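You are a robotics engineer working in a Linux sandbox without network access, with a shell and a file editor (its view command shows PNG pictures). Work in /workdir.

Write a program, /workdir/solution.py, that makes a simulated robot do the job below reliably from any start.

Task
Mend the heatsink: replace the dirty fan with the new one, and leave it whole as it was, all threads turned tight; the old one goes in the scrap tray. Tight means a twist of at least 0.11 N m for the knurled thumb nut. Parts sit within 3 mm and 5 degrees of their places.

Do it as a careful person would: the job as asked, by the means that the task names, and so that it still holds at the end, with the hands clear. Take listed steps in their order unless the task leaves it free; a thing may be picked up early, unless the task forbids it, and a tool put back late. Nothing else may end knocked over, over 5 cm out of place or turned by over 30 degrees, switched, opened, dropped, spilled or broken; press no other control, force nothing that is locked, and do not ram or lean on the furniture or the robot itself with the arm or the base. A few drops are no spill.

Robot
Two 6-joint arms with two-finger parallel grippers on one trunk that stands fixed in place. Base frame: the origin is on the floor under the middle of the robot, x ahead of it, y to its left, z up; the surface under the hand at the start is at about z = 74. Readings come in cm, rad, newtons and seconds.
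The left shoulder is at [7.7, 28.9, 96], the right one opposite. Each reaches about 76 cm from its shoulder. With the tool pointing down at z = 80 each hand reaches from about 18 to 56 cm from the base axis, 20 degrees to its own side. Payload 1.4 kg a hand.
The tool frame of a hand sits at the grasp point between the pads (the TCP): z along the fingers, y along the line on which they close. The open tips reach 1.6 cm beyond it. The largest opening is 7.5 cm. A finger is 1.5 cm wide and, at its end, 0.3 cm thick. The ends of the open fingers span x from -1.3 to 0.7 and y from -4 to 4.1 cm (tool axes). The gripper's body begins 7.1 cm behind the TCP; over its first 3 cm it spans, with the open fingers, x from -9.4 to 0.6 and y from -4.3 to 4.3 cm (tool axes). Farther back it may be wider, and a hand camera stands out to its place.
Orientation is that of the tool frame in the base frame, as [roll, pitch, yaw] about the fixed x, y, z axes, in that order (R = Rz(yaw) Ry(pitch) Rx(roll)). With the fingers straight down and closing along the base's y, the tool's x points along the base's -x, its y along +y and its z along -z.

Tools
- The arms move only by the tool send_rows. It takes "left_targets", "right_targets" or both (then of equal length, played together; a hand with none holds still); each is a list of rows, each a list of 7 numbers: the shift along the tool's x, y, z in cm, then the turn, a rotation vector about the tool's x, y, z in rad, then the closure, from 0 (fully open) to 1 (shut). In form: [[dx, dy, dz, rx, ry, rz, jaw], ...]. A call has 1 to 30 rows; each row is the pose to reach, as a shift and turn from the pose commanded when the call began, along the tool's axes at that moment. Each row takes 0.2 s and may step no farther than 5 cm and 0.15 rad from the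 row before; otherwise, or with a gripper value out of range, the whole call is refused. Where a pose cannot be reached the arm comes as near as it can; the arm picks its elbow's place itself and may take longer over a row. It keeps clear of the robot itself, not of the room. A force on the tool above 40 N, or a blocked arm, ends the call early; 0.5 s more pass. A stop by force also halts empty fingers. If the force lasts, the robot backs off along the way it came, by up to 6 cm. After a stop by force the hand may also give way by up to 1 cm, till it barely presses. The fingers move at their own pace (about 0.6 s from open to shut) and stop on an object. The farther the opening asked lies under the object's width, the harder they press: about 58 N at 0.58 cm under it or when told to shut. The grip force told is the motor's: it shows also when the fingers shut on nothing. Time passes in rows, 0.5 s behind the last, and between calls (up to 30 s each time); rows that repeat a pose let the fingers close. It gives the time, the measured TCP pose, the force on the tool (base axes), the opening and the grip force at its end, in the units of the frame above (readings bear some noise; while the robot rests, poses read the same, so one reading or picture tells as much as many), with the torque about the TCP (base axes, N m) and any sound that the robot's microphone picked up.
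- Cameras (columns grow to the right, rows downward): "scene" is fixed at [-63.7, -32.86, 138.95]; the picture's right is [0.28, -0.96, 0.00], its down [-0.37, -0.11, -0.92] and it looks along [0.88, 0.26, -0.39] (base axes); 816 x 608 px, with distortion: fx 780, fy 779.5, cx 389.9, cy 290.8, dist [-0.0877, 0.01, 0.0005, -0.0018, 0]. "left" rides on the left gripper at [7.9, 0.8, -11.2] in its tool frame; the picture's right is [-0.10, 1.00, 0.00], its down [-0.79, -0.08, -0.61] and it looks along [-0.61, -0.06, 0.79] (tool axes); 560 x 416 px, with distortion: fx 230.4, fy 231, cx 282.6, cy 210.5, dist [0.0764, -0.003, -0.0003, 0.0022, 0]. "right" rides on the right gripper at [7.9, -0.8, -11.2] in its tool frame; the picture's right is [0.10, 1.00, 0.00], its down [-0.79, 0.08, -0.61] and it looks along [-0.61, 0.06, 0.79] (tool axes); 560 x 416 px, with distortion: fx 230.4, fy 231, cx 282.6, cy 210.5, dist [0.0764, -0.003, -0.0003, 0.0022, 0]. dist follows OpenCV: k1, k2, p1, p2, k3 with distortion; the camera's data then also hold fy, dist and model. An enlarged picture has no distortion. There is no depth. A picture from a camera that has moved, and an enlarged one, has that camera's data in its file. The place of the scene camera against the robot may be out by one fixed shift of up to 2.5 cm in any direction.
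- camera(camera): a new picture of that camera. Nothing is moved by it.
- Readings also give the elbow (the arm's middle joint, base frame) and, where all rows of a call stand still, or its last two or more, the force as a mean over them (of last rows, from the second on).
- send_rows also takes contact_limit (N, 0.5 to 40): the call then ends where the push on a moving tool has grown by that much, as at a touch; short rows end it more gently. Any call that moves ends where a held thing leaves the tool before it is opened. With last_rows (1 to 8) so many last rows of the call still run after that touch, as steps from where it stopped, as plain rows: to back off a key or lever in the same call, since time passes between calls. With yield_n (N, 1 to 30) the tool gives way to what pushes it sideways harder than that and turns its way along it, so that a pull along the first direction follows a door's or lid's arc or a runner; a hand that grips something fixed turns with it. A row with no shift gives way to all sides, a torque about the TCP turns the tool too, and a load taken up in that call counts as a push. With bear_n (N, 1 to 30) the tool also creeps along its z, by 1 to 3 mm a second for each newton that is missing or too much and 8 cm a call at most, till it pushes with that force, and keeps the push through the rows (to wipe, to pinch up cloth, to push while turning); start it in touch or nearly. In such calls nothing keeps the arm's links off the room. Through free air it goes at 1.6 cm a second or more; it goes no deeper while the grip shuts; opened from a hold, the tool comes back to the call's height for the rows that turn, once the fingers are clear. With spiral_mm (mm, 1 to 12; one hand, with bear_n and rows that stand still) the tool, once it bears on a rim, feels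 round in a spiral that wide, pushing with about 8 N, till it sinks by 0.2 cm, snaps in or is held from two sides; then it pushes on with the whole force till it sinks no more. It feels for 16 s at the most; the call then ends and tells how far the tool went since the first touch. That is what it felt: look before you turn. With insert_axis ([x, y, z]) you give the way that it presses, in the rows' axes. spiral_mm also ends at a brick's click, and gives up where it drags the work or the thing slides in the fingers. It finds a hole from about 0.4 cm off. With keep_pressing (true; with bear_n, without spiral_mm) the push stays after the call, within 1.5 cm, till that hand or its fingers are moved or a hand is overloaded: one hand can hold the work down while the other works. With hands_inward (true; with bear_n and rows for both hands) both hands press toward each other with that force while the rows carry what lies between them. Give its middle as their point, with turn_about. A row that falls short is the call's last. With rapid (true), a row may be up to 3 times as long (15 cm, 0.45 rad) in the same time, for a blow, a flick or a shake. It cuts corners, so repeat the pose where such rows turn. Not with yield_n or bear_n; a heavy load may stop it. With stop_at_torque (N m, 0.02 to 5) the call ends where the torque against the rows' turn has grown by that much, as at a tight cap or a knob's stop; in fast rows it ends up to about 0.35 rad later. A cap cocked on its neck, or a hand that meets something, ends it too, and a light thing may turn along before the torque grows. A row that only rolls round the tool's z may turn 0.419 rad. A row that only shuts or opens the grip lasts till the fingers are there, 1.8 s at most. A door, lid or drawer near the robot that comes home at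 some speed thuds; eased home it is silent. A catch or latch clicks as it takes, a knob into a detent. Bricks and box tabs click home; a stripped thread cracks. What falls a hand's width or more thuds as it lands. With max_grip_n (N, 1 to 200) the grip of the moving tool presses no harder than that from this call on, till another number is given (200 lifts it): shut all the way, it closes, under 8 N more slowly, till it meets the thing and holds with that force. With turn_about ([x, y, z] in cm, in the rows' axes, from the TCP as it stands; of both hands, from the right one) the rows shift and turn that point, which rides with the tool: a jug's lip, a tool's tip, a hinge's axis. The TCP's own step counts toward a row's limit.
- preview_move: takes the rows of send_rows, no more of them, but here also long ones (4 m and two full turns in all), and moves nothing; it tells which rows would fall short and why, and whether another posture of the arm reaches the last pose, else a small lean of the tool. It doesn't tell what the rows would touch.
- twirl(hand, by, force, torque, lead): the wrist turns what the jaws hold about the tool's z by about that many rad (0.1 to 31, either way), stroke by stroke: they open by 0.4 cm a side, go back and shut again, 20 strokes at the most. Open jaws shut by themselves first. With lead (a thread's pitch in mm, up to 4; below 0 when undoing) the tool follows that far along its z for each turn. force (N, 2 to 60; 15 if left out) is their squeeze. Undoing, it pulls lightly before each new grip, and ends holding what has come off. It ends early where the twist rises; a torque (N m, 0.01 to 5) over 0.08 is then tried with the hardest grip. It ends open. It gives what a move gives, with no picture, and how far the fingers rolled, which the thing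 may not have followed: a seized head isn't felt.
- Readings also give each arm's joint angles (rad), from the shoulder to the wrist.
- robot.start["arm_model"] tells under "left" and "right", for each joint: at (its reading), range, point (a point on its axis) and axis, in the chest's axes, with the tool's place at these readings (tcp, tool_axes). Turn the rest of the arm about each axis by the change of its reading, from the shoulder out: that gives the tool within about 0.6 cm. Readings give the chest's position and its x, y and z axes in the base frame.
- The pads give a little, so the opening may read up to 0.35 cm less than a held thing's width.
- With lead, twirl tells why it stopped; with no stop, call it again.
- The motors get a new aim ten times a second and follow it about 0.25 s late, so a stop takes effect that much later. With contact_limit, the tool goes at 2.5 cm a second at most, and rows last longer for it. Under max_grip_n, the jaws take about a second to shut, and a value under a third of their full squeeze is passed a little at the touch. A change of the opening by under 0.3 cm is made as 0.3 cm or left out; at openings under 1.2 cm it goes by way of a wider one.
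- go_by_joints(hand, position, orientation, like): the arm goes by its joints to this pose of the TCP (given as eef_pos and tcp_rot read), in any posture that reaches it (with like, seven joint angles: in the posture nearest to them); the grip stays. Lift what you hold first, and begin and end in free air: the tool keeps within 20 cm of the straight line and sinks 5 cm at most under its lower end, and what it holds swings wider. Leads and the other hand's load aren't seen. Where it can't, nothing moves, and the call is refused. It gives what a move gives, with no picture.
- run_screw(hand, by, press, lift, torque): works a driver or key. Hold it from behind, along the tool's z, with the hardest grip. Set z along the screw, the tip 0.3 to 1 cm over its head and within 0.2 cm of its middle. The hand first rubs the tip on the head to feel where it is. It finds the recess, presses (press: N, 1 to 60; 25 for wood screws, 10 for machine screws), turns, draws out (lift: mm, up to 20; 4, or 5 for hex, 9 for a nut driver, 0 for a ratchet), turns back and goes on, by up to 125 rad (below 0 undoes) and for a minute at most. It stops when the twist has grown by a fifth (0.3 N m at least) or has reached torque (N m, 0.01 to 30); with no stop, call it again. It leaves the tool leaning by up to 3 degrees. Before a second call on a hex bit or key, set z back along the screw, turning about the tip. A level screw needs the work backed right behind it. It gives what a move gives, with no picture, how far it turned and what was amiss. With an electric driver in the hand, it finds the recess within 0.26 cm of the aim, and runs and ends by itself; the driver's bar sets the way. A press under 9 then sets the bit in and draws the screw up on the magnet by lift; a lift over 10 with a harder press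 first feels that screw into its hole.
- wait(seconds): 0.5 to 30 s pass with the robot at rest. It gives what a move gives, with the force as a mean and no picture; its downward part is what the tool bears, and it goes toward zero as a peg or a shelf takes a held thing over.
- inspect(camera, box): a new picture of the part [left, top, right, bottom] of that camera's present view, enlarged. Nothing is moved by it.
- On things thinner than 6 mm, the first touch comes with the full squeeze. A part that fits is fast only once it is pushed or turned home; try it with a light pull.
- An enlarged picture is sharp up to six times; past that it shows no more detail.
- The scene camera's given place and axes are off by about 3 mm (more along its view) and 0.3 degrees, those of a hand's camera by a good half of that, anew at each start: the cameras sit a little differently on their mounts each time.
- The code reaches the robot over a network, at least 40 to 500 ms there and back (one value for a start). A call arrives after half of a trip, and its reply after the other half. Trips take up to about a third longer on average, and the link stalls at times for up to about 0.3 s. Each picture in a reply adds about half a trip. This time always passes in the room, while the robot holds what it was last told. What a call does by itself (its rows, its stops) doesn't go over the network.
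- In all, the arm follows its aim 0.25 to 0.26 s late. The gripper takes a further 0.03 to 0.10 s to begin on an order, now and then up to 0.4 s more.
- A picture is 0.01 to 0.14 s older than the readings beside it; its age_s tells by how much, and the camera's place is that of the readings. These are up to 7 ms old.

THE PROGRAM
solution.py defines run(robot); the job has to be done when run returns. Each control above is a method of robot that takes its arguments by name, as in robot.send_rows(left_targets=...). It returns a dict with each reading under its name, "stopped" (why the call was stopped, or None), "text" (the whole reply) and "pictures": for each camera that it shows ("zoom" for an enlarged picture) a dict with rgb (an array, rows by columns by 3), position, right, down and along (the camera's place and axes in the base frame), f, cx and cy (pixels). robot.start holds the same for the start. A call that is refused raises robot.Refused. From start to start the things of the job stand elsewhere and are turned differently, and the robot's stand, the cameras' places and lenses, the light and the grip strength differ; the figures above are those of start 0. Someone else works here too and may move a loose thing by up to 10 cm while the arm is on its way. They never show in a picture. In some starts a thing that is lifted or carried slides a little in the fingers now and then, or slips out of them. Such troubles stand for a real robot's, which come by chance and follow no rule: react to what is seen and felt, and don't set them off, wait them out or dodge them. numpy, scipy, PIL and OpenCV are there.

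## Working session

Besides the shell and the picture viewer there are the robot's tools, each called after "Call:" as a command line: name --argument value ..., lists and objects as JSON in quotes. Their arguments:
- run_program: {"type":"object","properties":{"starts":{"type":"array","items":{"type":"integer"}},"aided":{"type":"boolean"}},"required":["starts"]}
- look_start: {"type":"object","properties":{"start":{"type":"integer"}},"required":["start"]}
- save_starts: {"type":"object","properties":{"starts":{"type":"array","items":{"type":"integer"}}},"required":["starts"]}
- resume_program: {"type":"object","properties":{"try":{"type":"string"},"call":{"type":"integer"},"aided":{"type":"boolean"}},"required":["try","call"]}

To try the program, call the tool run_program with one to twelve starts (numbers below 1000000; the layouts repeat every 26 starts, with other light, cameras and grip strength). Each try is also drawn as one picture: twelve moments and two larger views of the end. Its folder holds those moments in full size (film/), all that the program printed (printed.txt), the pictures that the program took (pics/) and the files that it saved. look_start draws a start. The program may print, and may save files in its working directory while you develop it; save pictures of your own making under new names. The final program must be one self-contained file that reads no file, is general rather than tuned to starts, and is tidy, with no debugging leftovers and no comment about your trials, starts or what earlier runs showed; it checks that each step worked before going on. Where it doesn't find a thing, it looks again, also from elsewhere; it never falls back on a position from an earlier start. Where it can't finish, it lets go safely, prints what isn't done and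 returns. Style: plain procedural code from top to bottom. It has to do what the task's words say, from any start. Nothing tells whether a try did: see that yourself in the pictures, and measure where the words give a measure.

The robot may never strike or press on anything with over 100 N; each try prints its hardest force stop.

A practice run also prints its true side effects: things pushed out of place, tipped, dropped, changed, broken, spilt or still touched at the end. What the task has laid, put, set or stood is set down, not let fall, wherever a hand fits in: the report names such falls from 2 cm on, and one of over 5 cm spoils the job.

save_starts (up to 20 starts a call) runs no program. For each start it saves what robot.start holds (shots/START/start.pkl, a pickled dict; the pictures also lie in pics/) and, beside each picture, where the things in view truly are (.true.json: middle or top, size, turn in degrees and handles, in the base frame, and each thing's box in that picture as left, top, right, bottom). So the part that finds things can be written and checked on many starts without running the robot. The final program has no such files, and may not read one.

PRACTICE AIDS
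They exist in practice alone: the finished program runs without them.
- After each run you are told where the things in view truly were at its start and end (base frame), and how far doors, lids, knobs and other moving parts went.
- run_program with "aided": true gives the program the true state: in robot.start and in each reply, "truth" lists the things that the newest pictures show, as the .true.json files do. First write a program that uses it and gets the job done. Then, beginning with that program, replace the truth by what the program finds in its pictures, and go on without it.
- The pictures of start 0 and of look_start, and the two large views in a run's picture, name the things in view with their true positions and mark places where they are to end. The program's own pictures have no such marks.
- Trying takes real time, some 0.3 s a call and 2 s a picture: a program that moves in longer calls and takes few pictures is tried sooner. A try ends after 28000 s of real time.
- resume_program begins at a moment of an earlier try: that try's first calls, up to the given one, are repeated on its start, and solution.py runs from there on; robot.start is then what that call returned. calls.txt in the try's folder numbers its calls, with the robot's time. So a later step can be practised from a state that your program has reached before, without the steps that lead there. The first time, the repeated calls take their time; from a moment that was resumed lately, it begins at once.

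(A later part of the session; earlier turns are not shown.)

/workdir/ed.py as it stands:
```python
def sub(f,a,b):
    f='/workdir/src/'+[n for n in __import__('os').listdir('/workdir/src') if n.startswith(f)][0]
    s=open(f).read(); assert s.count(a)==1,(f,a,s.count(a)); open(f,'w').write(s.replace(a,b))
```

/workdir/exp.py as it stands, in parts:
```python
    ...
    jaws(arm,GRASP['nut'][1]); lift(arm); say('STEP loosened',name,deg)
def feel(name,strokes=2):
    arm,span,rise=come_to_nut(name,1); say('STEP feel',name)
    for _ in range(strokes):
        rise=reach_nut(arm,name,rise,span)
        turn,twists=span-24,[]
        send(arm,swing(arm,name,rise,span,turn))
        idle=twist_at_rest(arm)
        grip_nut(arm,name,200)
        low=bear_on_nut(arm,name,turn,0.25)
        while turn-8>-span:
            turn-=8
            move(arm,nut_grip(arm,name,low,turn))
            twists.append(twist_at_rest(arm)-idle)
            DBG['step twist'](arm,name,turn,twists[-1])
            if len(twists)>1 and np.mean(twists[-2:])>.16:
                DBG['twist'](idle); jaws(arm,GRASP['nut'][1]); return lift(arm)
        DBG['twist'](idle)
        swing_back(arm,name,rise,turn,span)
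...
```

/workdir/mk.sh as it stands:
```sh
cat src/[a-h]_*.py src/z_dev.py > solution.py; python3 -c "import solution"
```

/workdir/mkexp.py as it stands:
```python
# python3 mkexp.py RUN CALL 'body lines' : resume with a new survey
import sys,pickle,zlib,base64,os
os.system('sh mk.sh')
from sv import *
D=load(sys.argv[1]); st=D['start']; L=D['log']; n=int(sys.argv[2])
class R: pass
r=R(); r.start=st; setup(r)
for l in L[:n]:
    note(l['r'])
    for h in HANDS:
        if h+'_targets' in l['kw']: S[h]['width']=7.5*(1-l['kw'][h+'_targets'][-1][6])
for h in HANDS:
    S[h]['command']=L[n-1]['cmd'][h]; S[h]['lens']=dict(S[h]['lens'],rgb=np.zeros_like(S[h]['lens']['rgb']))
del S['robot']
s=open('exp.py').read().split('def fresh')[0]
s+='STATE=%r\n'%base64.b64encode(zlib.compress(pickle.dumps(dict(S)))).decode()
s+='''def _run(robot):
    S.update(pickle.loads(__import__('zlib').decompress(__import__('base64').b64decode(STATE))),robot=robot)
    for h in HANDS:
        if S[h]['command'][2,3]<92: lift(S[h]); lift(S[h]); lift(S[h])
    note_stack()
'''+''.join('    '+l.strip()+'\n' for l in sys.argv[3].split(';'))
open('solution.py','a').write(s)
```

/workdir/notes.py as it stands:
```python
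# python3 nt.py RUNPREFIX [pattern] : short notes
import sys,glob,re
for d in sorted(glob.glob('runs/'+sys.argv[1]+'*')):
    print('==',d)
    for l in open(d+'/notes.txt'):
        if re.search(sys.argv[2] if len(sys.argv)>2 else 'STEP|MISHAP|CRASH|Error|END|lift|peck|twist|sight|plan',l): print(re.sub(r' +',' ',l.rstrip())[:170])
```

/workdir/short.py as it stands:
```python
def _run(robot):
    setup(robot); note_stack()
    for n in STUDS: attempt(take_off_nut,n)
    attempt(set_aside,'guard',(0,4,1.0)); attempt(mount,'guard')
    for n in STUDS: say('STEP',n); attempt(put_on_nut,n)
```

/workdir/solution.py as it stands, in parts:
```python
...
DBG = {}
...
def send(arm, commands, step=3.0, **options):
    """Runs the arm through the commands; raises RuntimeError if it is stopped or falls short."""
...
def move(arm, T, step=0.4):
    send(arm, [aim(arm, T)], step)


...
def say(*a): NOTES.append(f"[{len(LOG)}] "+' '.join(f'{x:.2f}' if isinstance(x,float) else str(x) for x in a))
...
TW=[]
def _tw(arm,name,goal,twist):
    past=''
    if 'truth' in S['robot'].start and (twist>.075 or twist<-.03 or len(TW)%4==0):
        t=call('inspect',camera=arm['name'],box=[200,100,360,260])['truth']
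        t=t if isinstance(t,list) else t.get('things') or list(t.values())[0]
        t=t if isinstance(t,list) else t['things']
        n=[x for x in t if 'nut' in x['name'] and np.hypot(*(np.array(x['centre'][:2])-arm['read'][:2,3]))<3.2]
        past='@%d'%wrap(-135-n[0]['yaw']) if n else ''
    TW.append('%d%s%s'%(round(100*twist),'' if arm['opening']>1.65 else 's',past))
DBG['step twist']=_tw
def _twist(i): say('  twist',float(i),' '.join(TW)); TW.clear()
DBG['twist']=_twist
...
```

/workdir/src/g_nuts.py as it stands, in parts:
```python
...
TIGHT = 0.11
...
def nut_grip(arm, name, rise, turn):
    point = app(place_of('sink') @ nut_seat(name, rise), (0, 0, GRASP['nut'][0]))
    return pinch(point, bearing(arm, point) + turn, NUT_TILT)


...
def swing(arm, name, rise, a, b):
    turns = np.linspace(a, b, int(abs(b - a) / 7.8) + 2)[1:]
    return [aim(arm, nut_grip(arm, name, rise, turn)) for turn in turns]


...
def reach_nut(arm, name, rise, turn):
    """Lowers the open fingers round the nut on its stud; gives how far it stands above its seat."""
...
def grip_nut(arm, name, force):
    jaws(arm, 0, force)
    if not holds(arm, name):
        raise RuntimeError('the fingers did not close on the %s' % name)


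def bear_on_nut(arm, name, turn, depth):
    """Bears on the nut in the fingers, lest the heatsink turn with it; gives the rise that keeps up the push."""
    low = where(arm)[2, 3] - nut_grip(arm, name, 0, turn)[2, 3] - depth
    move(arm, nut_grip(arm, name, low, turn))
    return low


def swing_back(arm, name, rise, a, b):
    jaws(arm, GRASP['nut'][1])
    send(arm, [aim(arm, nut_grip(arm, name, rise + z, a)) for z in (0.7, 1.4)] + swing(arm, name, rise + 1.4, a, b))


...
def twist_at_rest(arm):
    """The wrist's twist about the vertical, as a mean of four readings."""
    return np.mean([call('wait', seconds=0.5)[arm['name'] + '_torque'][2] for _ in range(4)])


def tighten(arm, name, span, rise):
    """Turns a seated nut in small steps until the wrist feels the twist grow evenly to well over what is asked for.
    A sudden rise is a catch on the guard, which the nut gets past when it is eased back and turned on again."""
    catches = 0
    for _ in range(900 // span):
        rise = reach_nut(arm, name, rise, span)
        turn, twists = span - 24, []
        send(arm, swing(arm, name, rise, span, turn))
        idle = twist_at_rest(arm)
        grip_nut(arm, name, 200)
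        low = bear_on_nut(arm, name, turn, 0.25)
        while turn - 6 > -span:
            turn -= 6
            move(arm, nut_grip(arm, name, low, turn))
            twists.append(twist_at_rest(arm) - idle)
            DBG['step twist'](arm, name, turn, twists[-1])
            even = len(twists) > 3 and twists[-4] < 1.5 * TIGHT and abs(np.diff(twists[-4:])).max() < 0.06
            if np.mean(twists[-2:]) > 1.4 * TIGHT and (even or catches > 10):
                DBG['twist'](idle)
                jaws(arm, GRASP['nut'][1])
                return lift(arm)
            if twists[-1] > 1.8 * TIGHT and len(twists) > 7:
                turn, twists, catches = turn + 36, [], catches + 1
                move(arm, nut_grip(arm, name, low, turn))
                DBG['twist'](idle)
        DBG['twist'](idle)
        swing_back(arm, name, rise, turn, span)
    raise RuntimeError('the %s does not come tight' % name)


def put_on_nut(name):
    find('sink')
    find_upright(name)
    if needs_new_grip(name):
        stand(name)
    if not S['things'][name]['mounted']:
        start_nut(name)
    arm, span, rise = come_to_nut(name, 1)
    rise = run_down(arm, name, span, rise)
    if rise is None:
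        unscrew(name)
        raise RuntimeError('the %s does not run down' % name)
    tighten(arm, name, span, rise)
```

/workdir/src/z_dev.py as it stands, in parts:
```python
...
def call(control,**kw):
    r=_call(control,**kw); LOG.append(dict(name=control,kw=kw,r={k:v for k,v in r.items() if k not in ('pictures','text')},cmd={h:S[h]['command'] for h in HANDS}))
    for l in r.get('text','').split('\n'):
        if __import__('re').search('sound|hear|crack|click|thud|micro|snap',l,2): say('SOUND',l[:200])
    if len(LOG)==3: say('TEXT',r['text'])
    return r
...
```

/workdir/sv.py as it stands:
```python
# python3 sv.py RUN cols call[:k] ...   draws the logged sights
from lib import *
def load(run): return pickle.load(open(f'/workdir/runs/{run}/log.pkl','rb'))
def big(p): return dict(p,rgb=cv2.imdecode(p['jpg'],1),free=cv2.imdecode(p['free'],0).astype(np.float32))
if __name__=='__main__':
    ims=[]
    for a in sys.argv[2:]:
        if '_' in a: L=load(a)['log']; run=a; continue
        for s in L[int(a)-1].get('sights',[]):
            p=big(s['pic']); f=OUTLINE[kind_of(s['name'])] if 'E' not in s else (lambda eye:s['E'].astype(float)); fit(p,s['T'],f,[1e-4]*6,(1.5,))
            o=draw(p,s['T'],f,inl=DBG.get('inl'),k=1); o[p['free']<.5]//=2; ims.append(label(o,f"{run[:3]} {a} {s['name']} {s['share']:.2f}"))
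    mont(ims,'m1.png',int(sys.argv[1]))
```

```bash
cd /workdir; cut -c1-260 runs/082*/notes.txt | grep -v learn | head -80
```

```text
[3] TEXT clock: 1264.6
left_eef_pos: [44.99, 2.25, 94.71]
left_tcp_rot: [-3.073, 0.218, -2.67]
left_wrist_force: [-8.6, 7.2, -4.1]
left_torque: [-0.09, -0.06, -0.06]
left_opening: 3.59
left_finger_force: 0.1
left_joint angles: [0.595, 0.817, 0.0, 0.791, 1.367, 1.728, 1.045]
left_elbow: [23.61, 18.11, 114.1]
right_eef_pos: [28.16, -36.89, 101.64]
right_tcp_rot: [3.138, 0.064, -3.114]
right_wrist_force: [0.4, 0.9, -0.2]
right_torque: [0.03, -0.04, 0.02]
right_opening: 7.51
right_finger_force: 0.1
right_joint angles: [-0.264, -0.038, 0.0, 1.709, 1.41, 1.548, -0.291]
right_elbow: [6.91, -30.28, 122.41]
left joints allow a turn about the tool's z of: [0.698, -0.873]
chest position: [0.01, -0.01, 96.0]
chest axes: [[1.0, 0.0, 0.0], [0.0, 1.0, 0.0], [0.0, 0.0, 1.0]]
[25]   sink share 0.84 0.86
[31]   sink share 0.83 0.75
[33] STEP feel second nut
[55]   twist -0.03 17s@-36 20s@-29
[58] TEXT clock: 1346.6
left_eef_pos: [45.15, 2.36, 88.07]
left_tcp_rot: [-3.112, 0.188, 3.072]
left_wrist_force: [-0.6, 0.5, -0.6]
left_mean force: [-0.36, 0.68, -0.33]
left_torque: [-0.03, -0.02, 0.05]
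left_opening: 3.62
left_finger_force: 0.0
left_joint angles: [0.593, 0.869, 0.0, 0.962, 1.131, 1.639, 0.515]
left_elbow: [24.39, 17.6, 113.0]
right_eef_pos: [28.29, -36.86, 101.77]
right_tcp_rot: [-3.14, 0.064, -3.105]
right_wrist_force: [0.5, 0.2, -0.7]
right_mean force: [-0.12, 0.01, -0.2]
right_torque: [-0.05, -0.03, 0.02]
right_opening: 7.51
right_finger_force: 0.1
right_joint angles: [-0.257, -0.037, 0.0, 1.703, 1.414, 1.553, -0.291]
right_elbow: [7.01, -30.29, 122.41]
chest position: [0.01, -0.01, 96.0]
chest axes: [[1.0, 0.0, 0.0], [0.0, 1.0, 0.0], [0.0, 0.0, 1.0]]
[58] END 66.32 5.16
```

```bash
cd /workdir; sed -i "s/    if len(LOG)==3: say('TEXT',r\['text'\])//" src/z_dev.py; sed -i 's/def feel(name,strokes=2):/def feel(name,strokes=2,limit=.16):/; s/np.mean(twists\[-2:\])>.16/np.mean(twists[-2:])>limit/' exp.py; python3 mkexp.py 079_start374 668 "A=nut_at(45.3,9.2); B=nut_at(45.3,2.1); feel(B,1,.5); feel(A,1,.5); feel(A,1,.5); feel(B,1,.5)"; python3 -c "import solution"
```

```text
(no output)
```

Call:
resume_program --try "079_start374" --call 668 --aided true

```text
start 374: the program ran to its end; ended at 1796 s after 528 calls; force stops 0; side effects: none; picture: runs/083_start374/film.png
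truly, at the start (base frame, cm): new fan middle [30.5, 0.9, 75.2], turned 121.0 degrees; dust filter middle [45.3, 5.7, 82.6], turned -135.0 degrees; wire guard middle [45.3, 5.7, 83.4], turned -135.0 degrees; knurled thumb nut middle [45.3, 9.2, 84.1], turned -135.0 degrees; knurled thumb nut middle [45.3, 2.1, 84.1], turned -135.0 degrees; dirty fan middle [45.3, 5.7, 81.0], turned -135.0 degrees; cool scrap top [56.9, 20.2, 74.4], turned -135.0 degrees; brown parts box lid flap middle [27.6, -17.0, 74.1], turned to 0.0 degrees (shut 90.0, open 0.0); ribbed parts rest middle [40.7, -12.4, 74.6], turned -135.0 degrees; brown parts box left lid wing middle [13.7, -15.8, 74.1], turned to 0.0 degrees (shut 90.0, open 0.0); brown parts box lid middle [21.0, -23.5, 74.1], turned to 0.0 degrees (shut 90.0, open 0.0); copper heatsink middle [45.3, 5.7, 78.9], turned -135.0 degrees; brown parts box right lid wing middle [28.8, -30.8, 74.1], turned to 0.0 degrees (shut 90.0, open 0.0); brown parts box back wall middle [14.2, -30.4, 74.1], turned to -0.0 degrees (shut 90.0, open 0.0); scrap tray middle [56.9, 20.2, 75.7], turned -135.0 degrees; brown parts box right back ear middle [22.4, -38.7, 74.1], turned to 0.0 degrees (shut 90.0, open 0.0)
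truly, at the end (base frame, cm): new fan middle [30.5, 0.9, 75.2], turned 121.0 degrees; dust filter middle [45.2, 5.7, 82.6], turned -135.0 degrees; wire guard middle [45.3, 5.7, 83.4], turned -135.0 degrees; knurled thumb nut middle [45.3, 9.2, 84.1], turned -179.0 degrees; knurled thumb nut middle [45.3, 2.1, 84.1], turned 174.0 degrees; dirty fan middle [45.2, 5.7, 81.0], turned -135.0 degrees; cool scrap top [56.9, 20.2, 74.4], turned -135.0 degrees; copper heatsink middle [45.3, 5.7, 78.9], turned -135.0 degrees; ribbed parts rest middle [40.7, -12.4, 74.6], turned -135.0 degrees; scrap tray middle [56.9, 20.2, 75.7], turned -135.0 degrees; brown parts box right lid wing middle [28.8, -30.8, 74.1], turned to 0.0 degrees (shut 90.0, open 0.0); brown parts box right back ear middle [22.4, -38.7, 74.1], turned to 0.0 degrees (shut 90.0, open 0.0); brown parts box lid flap middle [27.6, -17.0, 74.1], turned to 0.0 degrees (shut 90.0, open 0.0); leaflet middle [30.7, -61.1, 87.3], turned -135.0 degrees; brown parts box lid middle [21.0, -23.5, 74.1], turned to 0.0 degrees (shut 90.0, open 0.0); brown parts box back wall middle [14.2, -30.4, 74.1], turned to -0.0 degrees (shut 90.0, open 0.0)
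truly, parts that move: brown parts box lid flap turns from 90 (shut) to 0 (open) degrees: 0 at the start, 0 to 0 on the way, 0 at the end; brown parts box left lid wing turns from 90 (shut) to 0 (open) degrees: 0 at the start, 0 to 0 on the way, 0 at the end; brown parts box lid turns from 90 (shut) to 0 (open) degrees: 0 at the start, 0 to 0 on the way, 0 at the end; brown parts box right lid wing turns from 90 (shut) to 0 (open) degrees: 0 at the start, 0 to 0 on the way, 0 at the end; brown parts box back wall turns from 90 (shut) to 0 (open) degrees: -0 at the start, -0 to -0 on the way, -0 at the end; brown parts box right back ear turns from 90 (shut) to 0 (open) degrees: 0 at the start, 0 to 0 on the way, 0 at the end; brown parts box right side turns from 90 (shut) to 0 (open) degrees: 0 at the start, 0 to 0 on the way, 0 at the end
```

```bash
cd /workdir; python3 notes.py 083 'twist|STEP|MISHAP|CRASH|SOUND'
```

```text
== runs/083_start374
[33] STEP feel second nut
[119] twist 0.03 1s@-33 2s 2s 0s 1s@-2 1s 0s 3s 4s@29 5s 3s 22s@47 19s@47 9s@47
[124] STEP feel first nut
[261] twist 0.00 22s@23 18s@23 8s@23 19s@24 21s@25 16s@25 17s@26 24s@27 22s@28 10s@28 22s@29 24s@30 18s@30 19s@30 21s@31 17s@31 11s@31 21s@32 20s@33 13s@33 16s@33
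[266] STEP feel first nut
[403] twist 0.01 6s@33 20s@34 22s@35 15s@35 20s@35 21s@37 19s@37 10s@37 22s@38 23s@39 18s@39 20s@39 24s@40 21s@41 12s@41 23s@42 22s@42 12s@42 18s@43 23s@44 16s@44
[408] STEP feel second nut
[526] twist 0.00 26s@47 26s@47 13s@47 26s@47 29s@48 21s@48 17s@48 29s@49 24s@49 11s@49 28s@49 28s@50 9s@50 25s@50 28s@50 15s@50 18s@50 26s@51
```

```bash
cd /workdir; python3 mkexp.py 079_start374 668 "A=nut_at(45.3,9.2); B=nut_at(45.3,2.1); [(loosen(B,110),feel(B,1,.17)) for _ in range(5)]; [(loosen(A,90),feel(A,1,.17)) for _ in range(2)]; [(loosen(B,110),feel(B,1,.17)) for _ in range(2)]"; python3 -c "import solution"
```

```text
(no output)
```

Call:
resume_program --try "079_start374" --call 668 --aided true

```text
start 374: the program ran to its end; ended at 2361 s after 1040 calls; force stops 0; side effects: none; picture: runs/084_start374/film.png
truly, at the start (base frame, cm): new fan middle [30.5, 0.9, 75.2], turned 121.0 degrees; dust filter middle [45.3, 5.7, 82.6], turned -135.0 degrees; wire guard middle [45.3, 5.7, 83.4], turned -135.0 degrees; knurled thumb nut middle [45.3, 9.2, 84.1], turned -135.0 degrees; knurled thumb nut middle [45.3, 2.1, 84.1], turned -135.0 degrees; dirty fan middle [45.3, 5.7, 81.0], turned -135.0 degrees; cool scrap top [56.9, 20.2, 74.4], turned -135.0 degrees; brown parts box lid flap middle [27.6, -17.0, 74.1], turned to 0.0 degrees (shut 90.0, open 0.0); ribbed parts rest middle [40.7, -12.4, 74.6], turned -135.0 degrees; brown parts box left lid wing middle [13.7, -15.8, 74.1], turned to 0.0 degrees (shut 90.0, open 0.0); brown parts box lid middle [21.0, -23.5, 74.1], turned to 0.0 degrees (shut 90.0, open 0.0); copper heatsink middle [45.3, 5.7, 78.9], turned -135.0 degrees; brown parts box right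 lid wing middle [28.8, -30.8, 74.1], turned to 0.0 degrees (shut 90.0, open 0.0); brown parts box back wall middle [14.2, -30.4, 74.1], turned to -0.0 degrees (shut 90.0, open 0.0); scrap tray middle [56.9, 20.2, 75.7], turned -135.0 degrees; brown parts box right back ear middle [22.4, -38.7, 74.1], turned to 0.0 degrees (shut 90.0, open 0.0)
truly, at the end (base frame, cm): new fan middle [30.5, 0.9, 75.2], turned 121.0 degrees; dust filter middle [45.2, 5.7, 82.6], turned -135.0 degrees; wire guard middle [45.3, 5.7, 83.4], turned -135.0 degrees; knurled thumb nut middle [45.3, 9.2, 84.1], turned -146.0 degrees; knurled thumb nut middle [45.3, 2.1, 84.1], turned -129.0 degrees; dirty fan middle [45.3, 5.6, 81.0], turned -135.0 degrees; cool scrap top [56.9, 20.2, 74.4], turned -135.0 degrees; copper heatsink middle [45.3, 5.6, 78.9], turned -135.0 degrees; ribbed parts rest middle [40.7, -12.4, 74.6], turned -135.0 degrees; scrap tray middle [56.9, 20.2, 75.7], turned -135.0 degrees; brown parts box right lid wing middle [28.8, -30.8, 74.1], turned to 0.0 degrees (shut 90.0, open 0.0); brown parts box right back ear middle [22.4, -38.7, 74.1], turned to 0.0 degrees (shut 90.0, open 0.0); brown parts box lid flap middle [27.6, -17.0, 74.1], turned to 0.0 degrees (shut 90.0, open 0.0); leaflet middle [30.7, -61.1, 87.3], turned -135.0 degrees; brown parts box lid middle [21.0, -23.5, 74.1], turned to 0.0 degrees (shut 90.0, open 0.0); brown parts box back wall middle [14.2, -30.4, 74.1], turned to -0.0 degrees (shut 90.0, open 0.0)
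truly, parts that move: brown parts box lid flap turns from 90 (shut) to 0 (open) degrees: 0 at the start, 0 to 0 on the way, 0 at the end; brown parts box left lid wing turns from 90 (shut) to 0 (open) degrees: 0 at the start, 0 to 0 on the way, 0 at the end; brown parts box lid turns from 90 (shut) to 0 (open) degrees: 0 at the start, 0 to 0 on the way, 0 at the end; brown parts box right lid wing turns from 90 (shut) to 0 (open) degrees: 0 at the start, 0 to 0 on the way, 0 at the end; brown parts box back wall turns from 90 (shut) to 0 (open) degrees: -0 at the start, -0 to -0 on the way, -0 at the end; brown parts box right back ear turns from 90 (shut) to 0 (open) degrees: 0 at the start, 0 to 0 on the way, 0 at the end; brown parts box right side turns from 90 (shut) to 0 (open) degrees: 0 at the start, 0 to 0 on the way, 0 at the end
```

```bash
cd /workdir; python3 notes.py $(ls runs | tail -1) 'twist|STEP f|MISHAP|CRASH|SOUND'
```

```text
== runs/084_start374
[44] STEP feel second nut
[154] twist 0.01 2s@-142 2s 4s 2s 3s@-110 -1s 3s 1s 4s@-78 4s 4s 8s@-55 10s@-47 13s@-40 10s@-35 11s@-34 13s@-27 17s@-20
[170] STEP feel second nut
[268] twist 0.00 3@-117 4 4 4 4@-85 3 4 3 5@-54 6 3 13s@-31 12s@-30 14s@-25 17s@-19 20s@-12
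[285] STEP feel second nut
[383] twist 0.01 4@-114 3 3 4 3@-83 3 4 6 5@-50 4 6 10s@-27 10s@-23 9s@-23 14s@-18 20s@-12
[400] STEP feel second nut
[512] twist 0.02 0s@-113 1s 2s -1s -1s@-82 2s 6s 7s 7s@-51 9s@-42 12s@-35 12s@-28 14s@-22 9s@-22 14s@-19 14s@-12 19s@-6 18s@-2
[529] STEP feel second nut
[625] twist 0.04 -3s@-89 -2s 2s 3s 6s@-58 6s 10s@-43 9s@-35 12s@-28 5s 12s@-24 15s@-17 15s@-10 18s@-5 16s@-2
[644] STEP feel first nut
[723] twist 0.00 2s@-62 3s 3s 4s 6s@-31 7s 12s@-16 14s@-9 11s@-7 16s@-2 18s@5 20s@11
[740] STEP feel first nut
[818] twist 0.02 2s@-63 -2s 2s 2s 6s@-33 6s 10s@-18 11s@-10 13s@-9 13s@-2 17s@5 20s@12
[836] STEP feel second nut
[915] twist 0.02 -1s@-89 5s 4s 4s 6s@-58 10s@-50 12s@-43 14s@-35 17s@-28 9s@-27 16s@-24 19s@-17
[932] STEP feel second nut
[1038] twist 0.01 3s@-116 3s 3s 4s 2s@-84 4s 4s 4s 7s@-53 8s 11s@-38 13s@-31 12s@-31 14s@-25 15s@-19 18s@-12 20s@-6
```

```bash
cd /workdir; python3 - <<'E'
from ed import sub
s=open('src/g_nuts.py').read()
a=s.index('def tighten'); b=s.index('def put_on_nut')
new='''def regrip(arm, name, rise, a, b, depth):
    """Swings the open hand from a to b, takes the nut with the hardest grip and bears on it."""
    swing_back(arm, name, rise, a, b)
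    reach_nut(arm, name, rise, b)
    grip_nut(arm, name, 200)
    return bear_on_nut(arm, name, b, depth)


def tighten(arm, name, span, rise, slack):
    """Eases a seated nut back by slack degrees, turns it home in small steps and tells whether it came tight:
    the twist has to grow evenly, by well over what is asked for. A sudden rise is only a catch on the guard."""
    for back in range(slack, 0, -2 * span):
        start = max(span - back, -span)
        send(arm, swing(arm, name, regrip(arm, name, rise, span, start, 0.55), start, span))
    twists, turn, tight = [], span, False
    while 6 * len(twists) < slack + 500:
        if not twists or turn - 6 < -span:
            low, turn = regrip(arm, name, rise, turn, span, 0.25), span
        turn -= 6
        move(arm, nut_grip(arm, name, low, turn))
        twists.append(twist_at_rest(arm))
        DBG['step twist'](arm, name, turn, twists[-1])
        if len(twists) > 8:
            *before, now = twists[-5:] - np.median(twists[1:8])
            sudden = now > max(before[1:]) + 0.08
            if sudden or now > 1.4 * TIGHT:
                tight = not sudden and np.mean(before) > 0.6 * TIGHT
                break
    DBG['twist'](np.median(twists[1:8]), tight)
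    swing_back(arm, name, rise, turn, span)
    return tight


'''
s=s[:a]+new+s[b:]
s=s.replace("""    tighten(arm, name, span, rise)
""","""    if not any(tighten(arm, name, span, rise, slack) for slack in (130, 250, 370)):
        raise RuntimeError('the %s does not come tight' % name)
""")
open('src/g_nuts.py','w').write(s)
sub('z',"def _twist(i): say('  twist',float(i),' '.join(TW))","def _twist(i,t=''): say('  twist',float(i),t,' '.join(TW))")
sub('z',"(twist>.075 or twist<-.03 or len(TW)%4==0)","(twist>.11 or len(TW)%8==0)")
sub('z',"'' if arm['opening']>1.65 else 's'","''")
E
tail -22 src/g_nuts.py; sh mk.sh; cat short.py >> solution.py
```

```text
            if sudden or now > 1.4 * TIGHT:
                tight = not sudden and np.mean(before) > 0.6 * TIGHT
                break
    DBG['twist'](np.median(twists[1:8]), tight)
    swing_back(arm, name, rise, turn, span)
    return tight


def put_on_nut(name):
    find('sink')
    find_upright(name)
    if needs_new_grip(name):
        stand(name)
    if not S['things'][name]['mounted']:
        start_nut(name)
    arm, span, rise = come_to_nut(name, 1)
    rise = run_down(arm, name, span, rise)
    if rise is None:
        unscrew(name)
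        raise RuntimeError('the %s does not run down' % name)
    if not any(tighten(arm, name, span, rise, slack) for slack in (130, 250, 370)):
        raise RuntimeError('the %s does not come tight' % name)
```

Call:
run_program --starts '[374,378,377,366,375]' --aided true

```text
start 374: the program ran to its end; ended at 1641 s after 1013 calls; force stops 0; side effects: none; picture: runs/085_start374/film.png
truly, at the start (base frame, cm): new fan middle [30.5, 0.9, 75.2], turned 121.0 degrees; dust filter middle [45.3, 5.7, 82.6], turned -135.0 degrees; wire guard middle [45.3, 5.7, 83.4], turned -135.0 degrees; knurled thumb nut middle [45.3, 9.2, 84.1], turned -135.0 degrees; knurled thumb nut middle [45.3, 2.1, 84.1], turned -135.0 degrees; dirty fan middle [45.3, 5.7, 81.0], turned -135.0 degrees; cool scrap top [56.9, 20.2, 74.4], turned -135.0 degrees; brown parts box lid flap middle [27.6, -17.0, 74.1], turned to 0.0 degrees (shut 90.0, open 0.0); ribbed parts rest middle [40.7, -12.4, 74.6], turned -135.0 degrees; brown parts box left lid wing middle [13.7, -15.8, 74.1], turned to 0.0 degrees (shut 90.0, open 0.0); brown parts box lid middle [21.0, -23.5, 74.1], turned to 0.0 degrees (shut 90.0, open 0.0); copper heatsink middle [45.3, 5.7, 78.9], turned -135.0 degrees; brown parts box right lid wing middle [28.8, -30.8, 74.1], turned to 0.0 degrees (shut 90.0, open 0.0); brown parts box back wall middle [14.2, -30.4, 74.1], turned to -0.0 degrees (shut 90.0, open 0.0); scrap tray middle [56.9, 20.2, 75.7], turned -135.0 degrees; brown parts box right back ear middle [22.4, -38.7, 74.1], turned to 0.0 degrees (shut 90.0, open 0.0)
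truly, at the end (base frame, cm): new fan middle [30.5, 0.9, 75.2], turned 121.0 degrees; dust filter middle [45.2, 5.7, 82.6], turned -135.0 degrees; wire guard middle [45.3, 5.7, 83.4], turned -134.0 degrees; knurled thumb nut middle [45.2, 9.2, 84.1], turned -148.0 degrees; knurled thumb nut middle [45.3, 2.2, 84.1], turned -128.0 degrees; dirty fan middle [45.2, 5.7, 81.0], turned -135.0 degrees; cool scrap top [56.9, 20.2, 74.4], turned -135.0 degrees; copper heatsink middle [45.3, 5.7, 78.9], turned -135.0 degrees; ribbed parts rest middle [40.7, -12.4, 74.6], turned -135.0 degrees; scrap tray middle [56.9, 20.2, 75.7], turned -135.0 degrees; brown parts box right lid wing middle [28.8, -30.8, 74.1], turned to 0.0 degrees (shut 90.0, open 0.0); brown parts box right back ear middle [22.4, -38.7, 74.1], turned to 0.0 degrees (shut 90.0, open 0.0); brown parts box lid flap middle [27.6, -17.0, 74.1], turned to 0.0 degrees (shut 90.0, open 0.0); leaflet middle [30.7, -61.1, 87.3], turned -135.0 degrees; brown parts box lid middle [21.0, -23.5, 74.1], turned to 0.0 degrees (shut 90.0, open 0.0); brown parts box back wall middle [14.2, -30.4, 74.1], turned to -0.0 degrees (shut 90.0, open 0.0)
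truly, parts that move: brown parts box lid flap turns from 90 (shut) to 0 (open) degrees: 0 at the start, 0 to 0 on the way, 0 at the end; brown parts box left lid wing turns from 90 (shut) to 0 (open) degrees: 0 at the start, 0 to 0 on the way, 0 at the end; brown parts box lid turns from 90 (shut) to 0 (open) degrees: 0 at the start, 0 to 0 on the way, 0 at the end; brown parts box right lid wing turns from 90 (shut) to 0 (open) degrees: 0 at the start, 0 to 0 on the way, 0 at the end; brown parts box back wall turns from 90 (shut) to 0 (open) degrees: -0 at the start, -0 to -0 on the way, -0 at the end; brown parts box right back ear turns from 90 (shut) to 0 (open) degrees: 0 at the start, 0 to 0 on the way, 0 at the end; brown parts box right side turns from 90 (shut) to 0 (open) degrees: 0 at the start, 0 to 0 on the way, 0 at the end
Trying again: the fingers did not close well on the guard
Trying again: the fingers did not close well on the guard

start 378: the program ran to its end; ended at 1541 s after 873 calls; force stops 0; side effects: none; picture: runs/085_start378/film.png
truly, at the start (base frame, cm): new fan middle [24.2, -5.7, 75.2], turned -159.0 degrees; dust filter middle [45.3, 5.7, 82.6], turned -135.0 degrees; wire guard middle [45.3, 5.7, 83.4], turned -135.0 degrees; knurled thumb nut middle [45.3, 9.2, 84.1], turned -135.0 degrees; knurled thumb nut middle [45.3, 2.1, 84.1], turned -135.0 degrees; dirty fan middle [45.3, 5.7, 81.0], turned -135.0 degrees; cool scrap top [56.9, 20.2, 74.4], turned -135.0 degrees; brown parts box lid flap middle [27.6, -17.0, 74.1], turned to 0.0 degrees (shut 90.0, open 0.0); copper heatsink middle [45.3, 5.7, 78.9], turned -135.0 degrees; ribbed parts rest middle [40.7, -12.4, 74.6], turned -135.0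 degrees; brown parts box left lid wing middle [13.7, -15.8, 74.1], turned to 0.0 degrees (shut 90.0, open 0.0); brown parts box lid middle [21.0, -23.5, 74.1], turned to 0.0 degrees (shut 90.0, open 0.0); brown parts box right lid wing middle [28.8, -30.8, 74.1], turned to 0.0 degrees (shut 90.0, open 0.0); scrap tray middle [56.9, 20.2, 75.7], turned -135.0 degrees; brown parts box back wall middle [14.2, -30.4, 74.1], turned to -0.0 degrees (shut 90.0, open 0.0); brown parts box right back ear middle [22.4, -38.7, 74.1], turned to 0.0 degrees (shut 90.0, open 0.0)
truly, at the end (base frame, cm): new fan middle [24.2, -5.7, 75.2], turned -159.0 degrees; dust filter middle [45.2, 5.6, 82.6], turned -135.0 degrees; wire guard middle [45.2, 5.6, 83.4], turned -135.0 degrees; knurled thumb nut middle [45.2, 9.2, 84.1], turned -152.0 degrees; knurled thumb nut middle [45.3, 2.1, 84.1], turned -143.0 degrees; dirty fan middle [45.2, 5.6, 81.0], turned -135.0 degrees; cool scrap top [56.9, 20.2, 74.4], turned -135.0 degrees; copper heatsink middle [45.3, 5.6, 78.9], turned -135.0 degrees; ribbed parts rest middle [40.7, -12.4, 74.6], turned -135.0 degrees; scrap tray middle [56.9, 20.2, 75.7], turned -135.0 degrees; brown parts box right back ear middle [22.4, -38.7, 74.1], turned to 0.0 degrees (shut 90.0, open 0.0); brown parts box right lid wing middle [28.8, -30.8, 74.1], turned to 0.0 degrees (shut 90.0, open 0.0); brown parts box lid flap middle [27.6, -17.0, 74.1], turned to 0.0 degrees (shut 90.0, open 0.0); leaflet middle [30.7, -61.1, 87.3], turned -135.0 degrees; brown parts box back wall middle [14.2, -30.4, 74.1], turned to -0.0 degrees (shut 90.0, open 0.0); brown parts box right side middle [15.2, -45.9, 74.1], turned to 0.0 degrees (shut 90.0, open 0.0)
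truly, parts that move: brown parts box lid flap turns from 90 (shut) to 0 (open) degrees: 0 at the start, 0 to 0 on the way, 0 at the end; brown parts box left lid wing turns from 90 (shut) to 0 (open) degrees: 0 at the start, 0 to 0 on the way, 0 at the end; brown parts box lid turns from 90 (shut) to 0 (open) degrees: 0 at the start, 0 to 0 on the way, 0 at the end; brown parts box right lid wing turns from 90 (shut) to 0 (open) degrees: 0 at the start, 0 to 0 on the way, 0 at the end; brown parts box back wall turns from 90 (shut) to 0 (open) degrees: -0 at the start, -0 to -0 on the way, -0 at the end; brown parts box right back ear turns from 90 (shut) to 0 (open) degrees: 0 at the start, 0 to 0 on the way, 0 at the end; brown parts box right side turns from 90 (shut) to 0 (open) degrees: 0 at the start, 0 to 0 on the way, 0 at the end
Trying again: the fingers did not close well on the guard
Trying again: the second nut has not taken the thread

start 377: the program ran to its end; ended at 1676 s after 862 calls; force stops 0; side effects: none; picture: runs/085_start377/film.png
truly, at the start (base frame, cm): new fan middle [30.8, -13.4, 75.2], turned -34.0 degrees; dust filter middle [45.3, -8.5, 82.6], turned -135.0 degrees; wire guard middle [45.3, -8.5, 83.4], turned -135.0 degrees; knurled thumb nut middle [45.3, -4.9, 84.1], turned -135.0 degrees; knurled thumb nut middle [45.3, -12.0, 84.1], turned -135.0 degrees; dirty fan middle [45.3, -8.5, 81.0], turned -135.0 degrees; cool scrap top [56.9, 6.0, 74.4], turned -135.0 degrees; brown parts box lid flap middle [27.6, -31.1, 74.1], turned to 0.0 degrees (shut 90.0, open 0.0); ribbed parts rest middle [40.7, -26.5, 74.6], turned -135.0 degrees; brown parts box lid middle [21.0, -37.6, 74.1], turned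 to 0.0 degrees (shut 90.0, open 0.0); brown parts box left lid wing middle [13.7, -29.9, 74.1], turned to 0.0 degrees (shut 90.0, open 0.0); copper heatsink middle [45.3, -8.5, 78.9], turned -135.0 degrees; brown parts box right lid wing middle [28.8, -44.9, 74.1], turned to 0.0 degrees (shut 90.0, open 0.0); leaflet middle [65.7, -37.3, 87.3], turned -143.0 degrees; scrap tray middle [56.9, 6.0, 75.7], turned -135.0 degrees
truly, at the end (base frame, cm): new fan middle [30.8, -13.4, 75.2], turned -34.0 degrees; dust filter middle [45.2, -8.5, 82.6], turned -135.0 degrees; wire guard middle [45.3, -8.5, 83.4], turned -135.0 degrees; knurled thumb nut middle [45.3, -5.0, 84.1], turned -180.0 degrees; knurled thumb nut middle [45.2, -12.0, 84.1], turned -142.0 degrees; dirty fan middle [45.3, -8.5, 81.0], turned -135.0 degrees; cool scrap top [56.9, 6.0, 74.4], turned -135.0 degrees; copper heatsink middle [45.3, -8.5, 78.9], turned -135.0 degrees; ribbed parts rest middle [40.7, -26.5, 74.6], turned -135.0 degrees; scrap tray middle [56.9, 6.0, 75.7], turned -135.0 degrees; brown parts box lid flap middle [27.6, -31.1, 74.1], turned to 0.0 degrees (shut 90.0, open 0.0); leaflet middle [65.7, -37.3, 87.3], turned -143.0 degrees; brown parts box lid middle [21.0, -37.6, 74.1], turned to 0.0 degrees (shut 90.0, open 0.0); brown parts box left lid wing middle [13.7, -29.9, 74.1], turned to 0.0 degrees (shut 90.0, open 0.0); brown parts box right lid wing middle [28.8, -44.9, 74.1], turned to 0.0 degrees (shut 90.0, open 0.0); door middle [44.0, 72.3, 99.9], turned to 0.0 degrees (shut 0.0, open 100.0)
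truly, parts that move: brown parts box lid flap turns from 90 (shut) to 0 (open) degrees: 0 at the start, 0 to 0 on the way, 0 at the end; brown parts box lid turns from 90 (shut) to 0 (open) degrees: 0 at the start, 0 to 0 on the way, 0 at the end; brown parts box left lid wing turns from 90 (shut) to 0 (open) degrees: 0 at the start, 0 to 0 on the way, 0 at the end; brown parts box right lid wing turns from 90 (shut) to 0 (open) degrees: 0 at the start, 0 to 0 on the way, 0 at the end; brown parts box back wall turns from 90 (shut) to 0 (open) degrees: -0 at the start, -0 to -0 on the way, -0 at the end; brown parts box right back ear turns from 90 (shut) to 0 (open) degrees: 0 at the start, 0 to 0 on the way, 0 at the end; door turns from 0 (shut) to 100 (open) degrees: 0 at the start, 0 to 0 on the way, 0 at the end; door lever turns from 0 (shut) to 40 (open) degrees: -0 at the start, -0 to -0 on the way, -0 at the end

start 366: the program ran to its end; ended at 1950 s after 1211 calls; force stops 0; side effects: none; picture: runs/085_start366/film.png
truly, at the start (base frame, cm): new fan middle [32.8, 0.5, 75.2], turned 69.0 degrees; dust filter middle [48.8, 9.2, 82.6], turned -135.0 degrees; wire guard middle [48.8, 9.2, 83.4], turned -135.0 degrees; knurled thumb nut middle [48.8, 12.7, 84.1], turned -135.0 degrees; knurled thumb nut middle [48.8, 5.7, 84.1], turned -135.0 degrees; dirty fan middle [48.8, 9.2, 81.0], turned -135.0 degrees; cool scrap top [60.5, 23.7, 74.4], turned -135.0 degrees; brown parts box lid flap middle [31.1, -13.4, 74.1], turned to 0.0 degrees (shut 90.0, open 0.0); brown parts box left lid wing middle [17.3, -12.2, 74.1], turned to 0.0 degrees (shut 90.0, open 0.0); brown parts box lid middle [24.6, -20.0, 74.1], turned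 to 0.0 degrees (shut 90.0, open 0.0); ribbed parts rest middle [44.2, -8.8, 74.6], turned -135.0 degrees; brown parts box right lid wing middle [32.3, -27.3, 74.1], turned to 0.0 degrees (shut 90.0, open 0.0); brown parts box back wall middle [17.7, -26.8, 74.1], turned to -0.0 degrees (shut 90.0, open 0.0); copper heatsink middle [48.8, 9.2, 78.9], turned -135.0 degrees; brown parts box right back ear middle [26.0, -35.1, 74.1], turned to 0.0 degrees (shut 90.0, open 0.0); brown parts box middle [10.5, -34.1, 74.1], turned -45.0 degrees
truly, at the end (base frame, cm): new fan middle [32.8, 0.5, 75.2], turned 69.0 degrees; dust filter middle [48.7, 9.2, 82.6], turned -135.0 degrees; wire guard middle [48.7, 9.2, 83.4], turned -135.0 degrees; knurled thumb nut middle [48.8, 12.7, 84.1], turned -110.0 degrees; knurled thumb nut middle [48.8, 5.7, 84.1], turned -134.0 degrees; dirty fan middle [48.8, 9.2, 81.0], turned -134.0 degrees; cool scrap top [60.5, 23.7, 74.4], turned -135.0 degrees; copper heatsink middle [48.8, 9.2, 78.9], turned -135.0 degrees; ribbed parts rest middle [44.2, -8.8, 74.6], turned -135.0 degrees; scrap tray middle [60.5, 23.7, 75.7], turned -135.0 degrees; brown parts box right back ear middle [26.0, -35.1, 74.1], turned to 0.0 degrees (shut 90.0, open 0.0); leaflet middle [34.2, -57.5, 87.3], turned -135.0 degrees; brown parts box lid flap middle [31.1, -13.4, 74.1], turned to 0.0 degrees (shut 90.0, open 0.0); brown parts box right side middle [18.8, -42.3, 74.1], turned to 0.0 degrees (shut 90.0, open 0.0); brown parts box right lid wing middle [32.3, -27.3, 74.1], turned to 0.0 degrees (shut 90.0, open 0.0); leaflet middle [78.1, -2.2, 87.3], turned -142.0 degrees
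truly, parts that move: brown parts box lid flap turns from 90 (shut) to 0 (open) degrees: 0 at the start, 0 to 0 on the way, 0 at the end; brown parts box left lid wing turns from 90 (shut) to 0 (open) degrees: 0 at the start, 0 to 0 on the way, 0 at the end; brown parts box lid turns from 90 (shut) to 0 (open) degrees: 0 at the start, 0 to 0 on the way, 0 at the end; brown parts box right lid wing turns from 90 (shut) to 0 (open) degrees: 0 at the start, 0 to 0 on the way, 0 at the end; brown parts box back wall turns from 90 (shut) to 0 (open) degrees: -0 at the start, -0 to -0 on the way, -0 at the end; brown parts box right back ear turns from 90 (shut) to 0 (open) degrees: 0 at the start, 0 to 0 on the way, 0 at the end; brown parts box right side turns from 90 (shut) to 0 (open) degrees: 0 at the start, 0 to 0 on the way, 0 at the end
Trying again: the fingers did not close well on the guard
Trying again: the fingers did not close well on the guard

start 375: the program ran to its end; ended at 1879 s after 1005 calls; force stops 0; side effects: none; picture: runs/085_start375/film.png
truly, at the start (base frame, cm): new fan middle [33.5, -15.9, 75.2], turned 44.0 degrees; dust filter middle [48.8, -12.0, 82.6], turned -135.0 degrees; wire guard middle [48.8, -12.0, 83.4], turned -135.0 degrees; knurled thumb nut middle [48.8, -8.5, 84.1], turned -135.0 degrees; knurled thumb nut middle [48.8, -15.5, 84.1], turned -135.0 degrees; dirty fan middle [48.8, -12.0, 81.0], turned -135.0 degrees; cool scrap top [60.5, 2.5, 74.4], turned -135.0 degrees; brown parts box lid flap middle [31.1, -34.6, 74.1], turned to 0.0 degrees (shut 90.0, open 0.0); ribbed parts rest middle [44.2, -30.0, 74.6], turned -135.0 degrees; copper heatsink middle [48.8, -12.0, 78.9],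 turned -135.0 degrees; brown parts box left lid wing middle [17.3, -33.4, 74.1], turned to 0.0 degrees (shut 90.0, open 0.0); brown parts box lid middle [24.6, -41.2, 74.1], turned to 0.0 degrees (shut 90.0, open 0.0); brown parts box right lid wing middle [32.3, -48.5, 74.1], turned to 0.0 degrees (shut 90.0, open 0.0); brown parts box back wall middle [17.7, -48.0, 74.1], turned to -0.0 degrees (shut 90.0, open 0.0); scrap tray middle [60.5, 2.5, 75.7], turned -135.0 degrees; brown parts box right back ear middle [26.0, -56.3, 74.1], turned to 0.0 degrees (shut 90.0, open 0.0)
truly, at the end (base frame, cm): new fan middle [33.5, -15.9, 75.2], turned 44.0 degrees; dust filter middle [48.8, -12.0, 82.6], turned -135.0 degrees; wire guard middle [48.8, -11.9, 83.4], turned -135.0 degrees; knurled thumb nut middle [48.8, -8.5, 84.1], turned -156.0 degrees; knurled thumb nut middle [48.8, -15.5, 84.1], turned -58.0 degrees; dirty fan middle [48.8, -12.0, 81.0], turned -135.0 degrees; cool scrap top [60.5, 2.5, 74.4], turned -135.0 degrees; copper heatsink middle [48.8, -12.0, 78.9], turned -135.0 degrees; ribbed parts rest middle [44.2, -30.0, 74.6], turned -135.0 degrees; scrap tray middle [60.5, 2.5, 75.7], turned -135.0 degrees; brown parts box lid flap middle [31.1, -34.6, 74.2], turned to 0.0 degrees (shut 90.0, open 0.0); leaflet middle [69.4, -41.2, 87.3], turned -142.0 degrees; brown parts box lid middle [24.6, -41.2, 74.1], turned to 0.0 degrees (shut 90.0, open 0.0); brown parts box left lid wing middle [17.3, -33.4, 74.2], turned to 0.0 degrees (shut 90.0, open 0.0); door middle [47.5, 68.7, 99.9], turned to 0.0 degrees (shut 0.0, open 100.0); brown parts box right lid wing middle [32.3, -48.5, 74.2], turned to 0.0 degrees (shut 90.0, open 0.0)
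truly, parts that move: brown parts box lid flap turns from 90 (shut) to 0 (open) degrees: 0 at the start, 0 to 0 on the way, 0 at the end; brown parts box left lid wing turns from 90 (shut) to 0 (open) degrees: 0 at the start, 0 to 0 on the way, 0 at the end; brown parts box lid turns from 90 (shut) to 0 (open) degrees: 0 at the start, 0 to 0 on the way, 0 at the end; brown parts box right lid wing turns from 90 (shut) to 0 (open) degrees: 0 at the start, 0 to 0 on the way, 0 at the end; brown parts box back wall turns from 90 (shut) to 0 (open) degrees: -0 at the start, -0 to -0 on the way, -0 at the end; brown parts box right back ear turns from 90 (shut) to 0 (open) degrees: 0 at the start, 0 to 0 on the way, 0 at the end; door turns from 0 (shut) to 100 (open) degrees: 0 at the start, 0 to 0 on the way, 0 at the end; door lever turns from 0 (shut) to 40 (open) degrees: -0 at the start, -0 to -0 on the way, -0 at the end
Trying again: the second nut is not where it was
Trying again: the second nut is not where it was
```

```bash
cd /workdir; python3 notes.py 085 'twist|STEP|MISHAP|CRASH|SOUND'
```

```text
== runs/085_start366
[376] MISHAP the fingers did not close well on the guard @ mount fetch
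[390] MISHAP the fingers did not close well on the guard @ mount fetch
[481] STEP first nut
[817] twist 0.03 True 0@179 0 2 3 3 3 4 2 3@-134 2 4 4 2 2 2 0 3@-88 2 5 4 10 7 9 7 12@-47 12@-42 16@-38 16@-32 11@-32 12@-32 16@-30 19@-25
[819] STEP second nut
[1209] twist 0.03 True 0@-155 4 3 3 2 3 1 3 5@-108 4 4 3 2 4 2 5 2@-60 6 5 6 6 11 12@-27 15@-22 15@-17 17@-12 16@-6 22@-1
== runs/085_start374
[273] MISHAP the fingers did not close well on the guard @ set_aside lay fetch
[290] MISHAP the fingers did not close well on the guard @ set_aside lay fetch
[350] STEP first nut
[671] twist 0.02 True 1@-141 -1 2 2 2 2 3 2 1@-94 2 3 4 2 3 3 1 3@-47 4 5 6 8 10 10 12@-12 13@-7 14@-2 15@3 17@9 19@14
[673] STEP second nut
[1011] twist 0.03 True 2@-127 4 3 3 3 4 4 3 3@-79 2 6 6 8 9 14@-44 12@-39 14@-33 16@-27 16@-23 18@-17 18@-12 19@-7
== runs/085_start375
[303] STEP first nut
[631] twist 0.02 True 1@-125 2 4 1 1 5 2 4 3@-78 2 3 1 4 3 4 4 6@-30 8 11 10 12@-7 11 13@4 14@7 10@7 16@11 16@16 19@21
[633] STEP second nut
[636] MISHAP the second nut is not where it was @ put_on_nut start_nut fetch locate
[681] MISHAP the second nut is not where it was @ put_on_nut find_upright stand stand_nut lay fetch locate
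[1003] twist 0.04 True 2@129 2 4 5 4 2 5 4 7@177 4 2 5 5 4 5 7 8@-134 7 9 12@-116 13@-110 14@-105 15@-99 16@-93 14@-87 18@-82 21@-77
== runs/085_start377
[282] STEP first nut
[565] twist 0.02 True -2@-105 0 3 2 3 3 1 2 2@-58 3 1 3 3 1 4 2 2@-11 5 7 9 11 8 13@23 15@29 15@34 16@40 19@45
[567] STEP second nut
[860] twist 0.02 True 1@-149 2 3 2 2 2 1 2 3@-102 3 2 1 3 1 3 5 4@-54 4 4 4 12@-30 10 12@-19 14@-14 15@-8 17@-3 16@2 19@7
== runs/085_start378
[260] MISHAP the fingers did not close well on the guard @ set_aside lay fetch
[315] STEP first nut
[591] twist 0.03 True 3@-125 2 1 3 2 3 4 3 3@-77 4 4 5 4 3 7 10 8@-29 8 11 13@-12 14@-6 15@0 16@6 18@12 21@17
[593] STEP second nut
[620] MISHAP the second nut has not taken the thread @ put_on_nut start_nut
[871] twist 0.00 True 0@-113 -2 0 0 -2 1 1 2 2@-66 2 2 1 4 6 6 6 9@-20 12@-14 14@-8 14@-3 15@3 17@8
```

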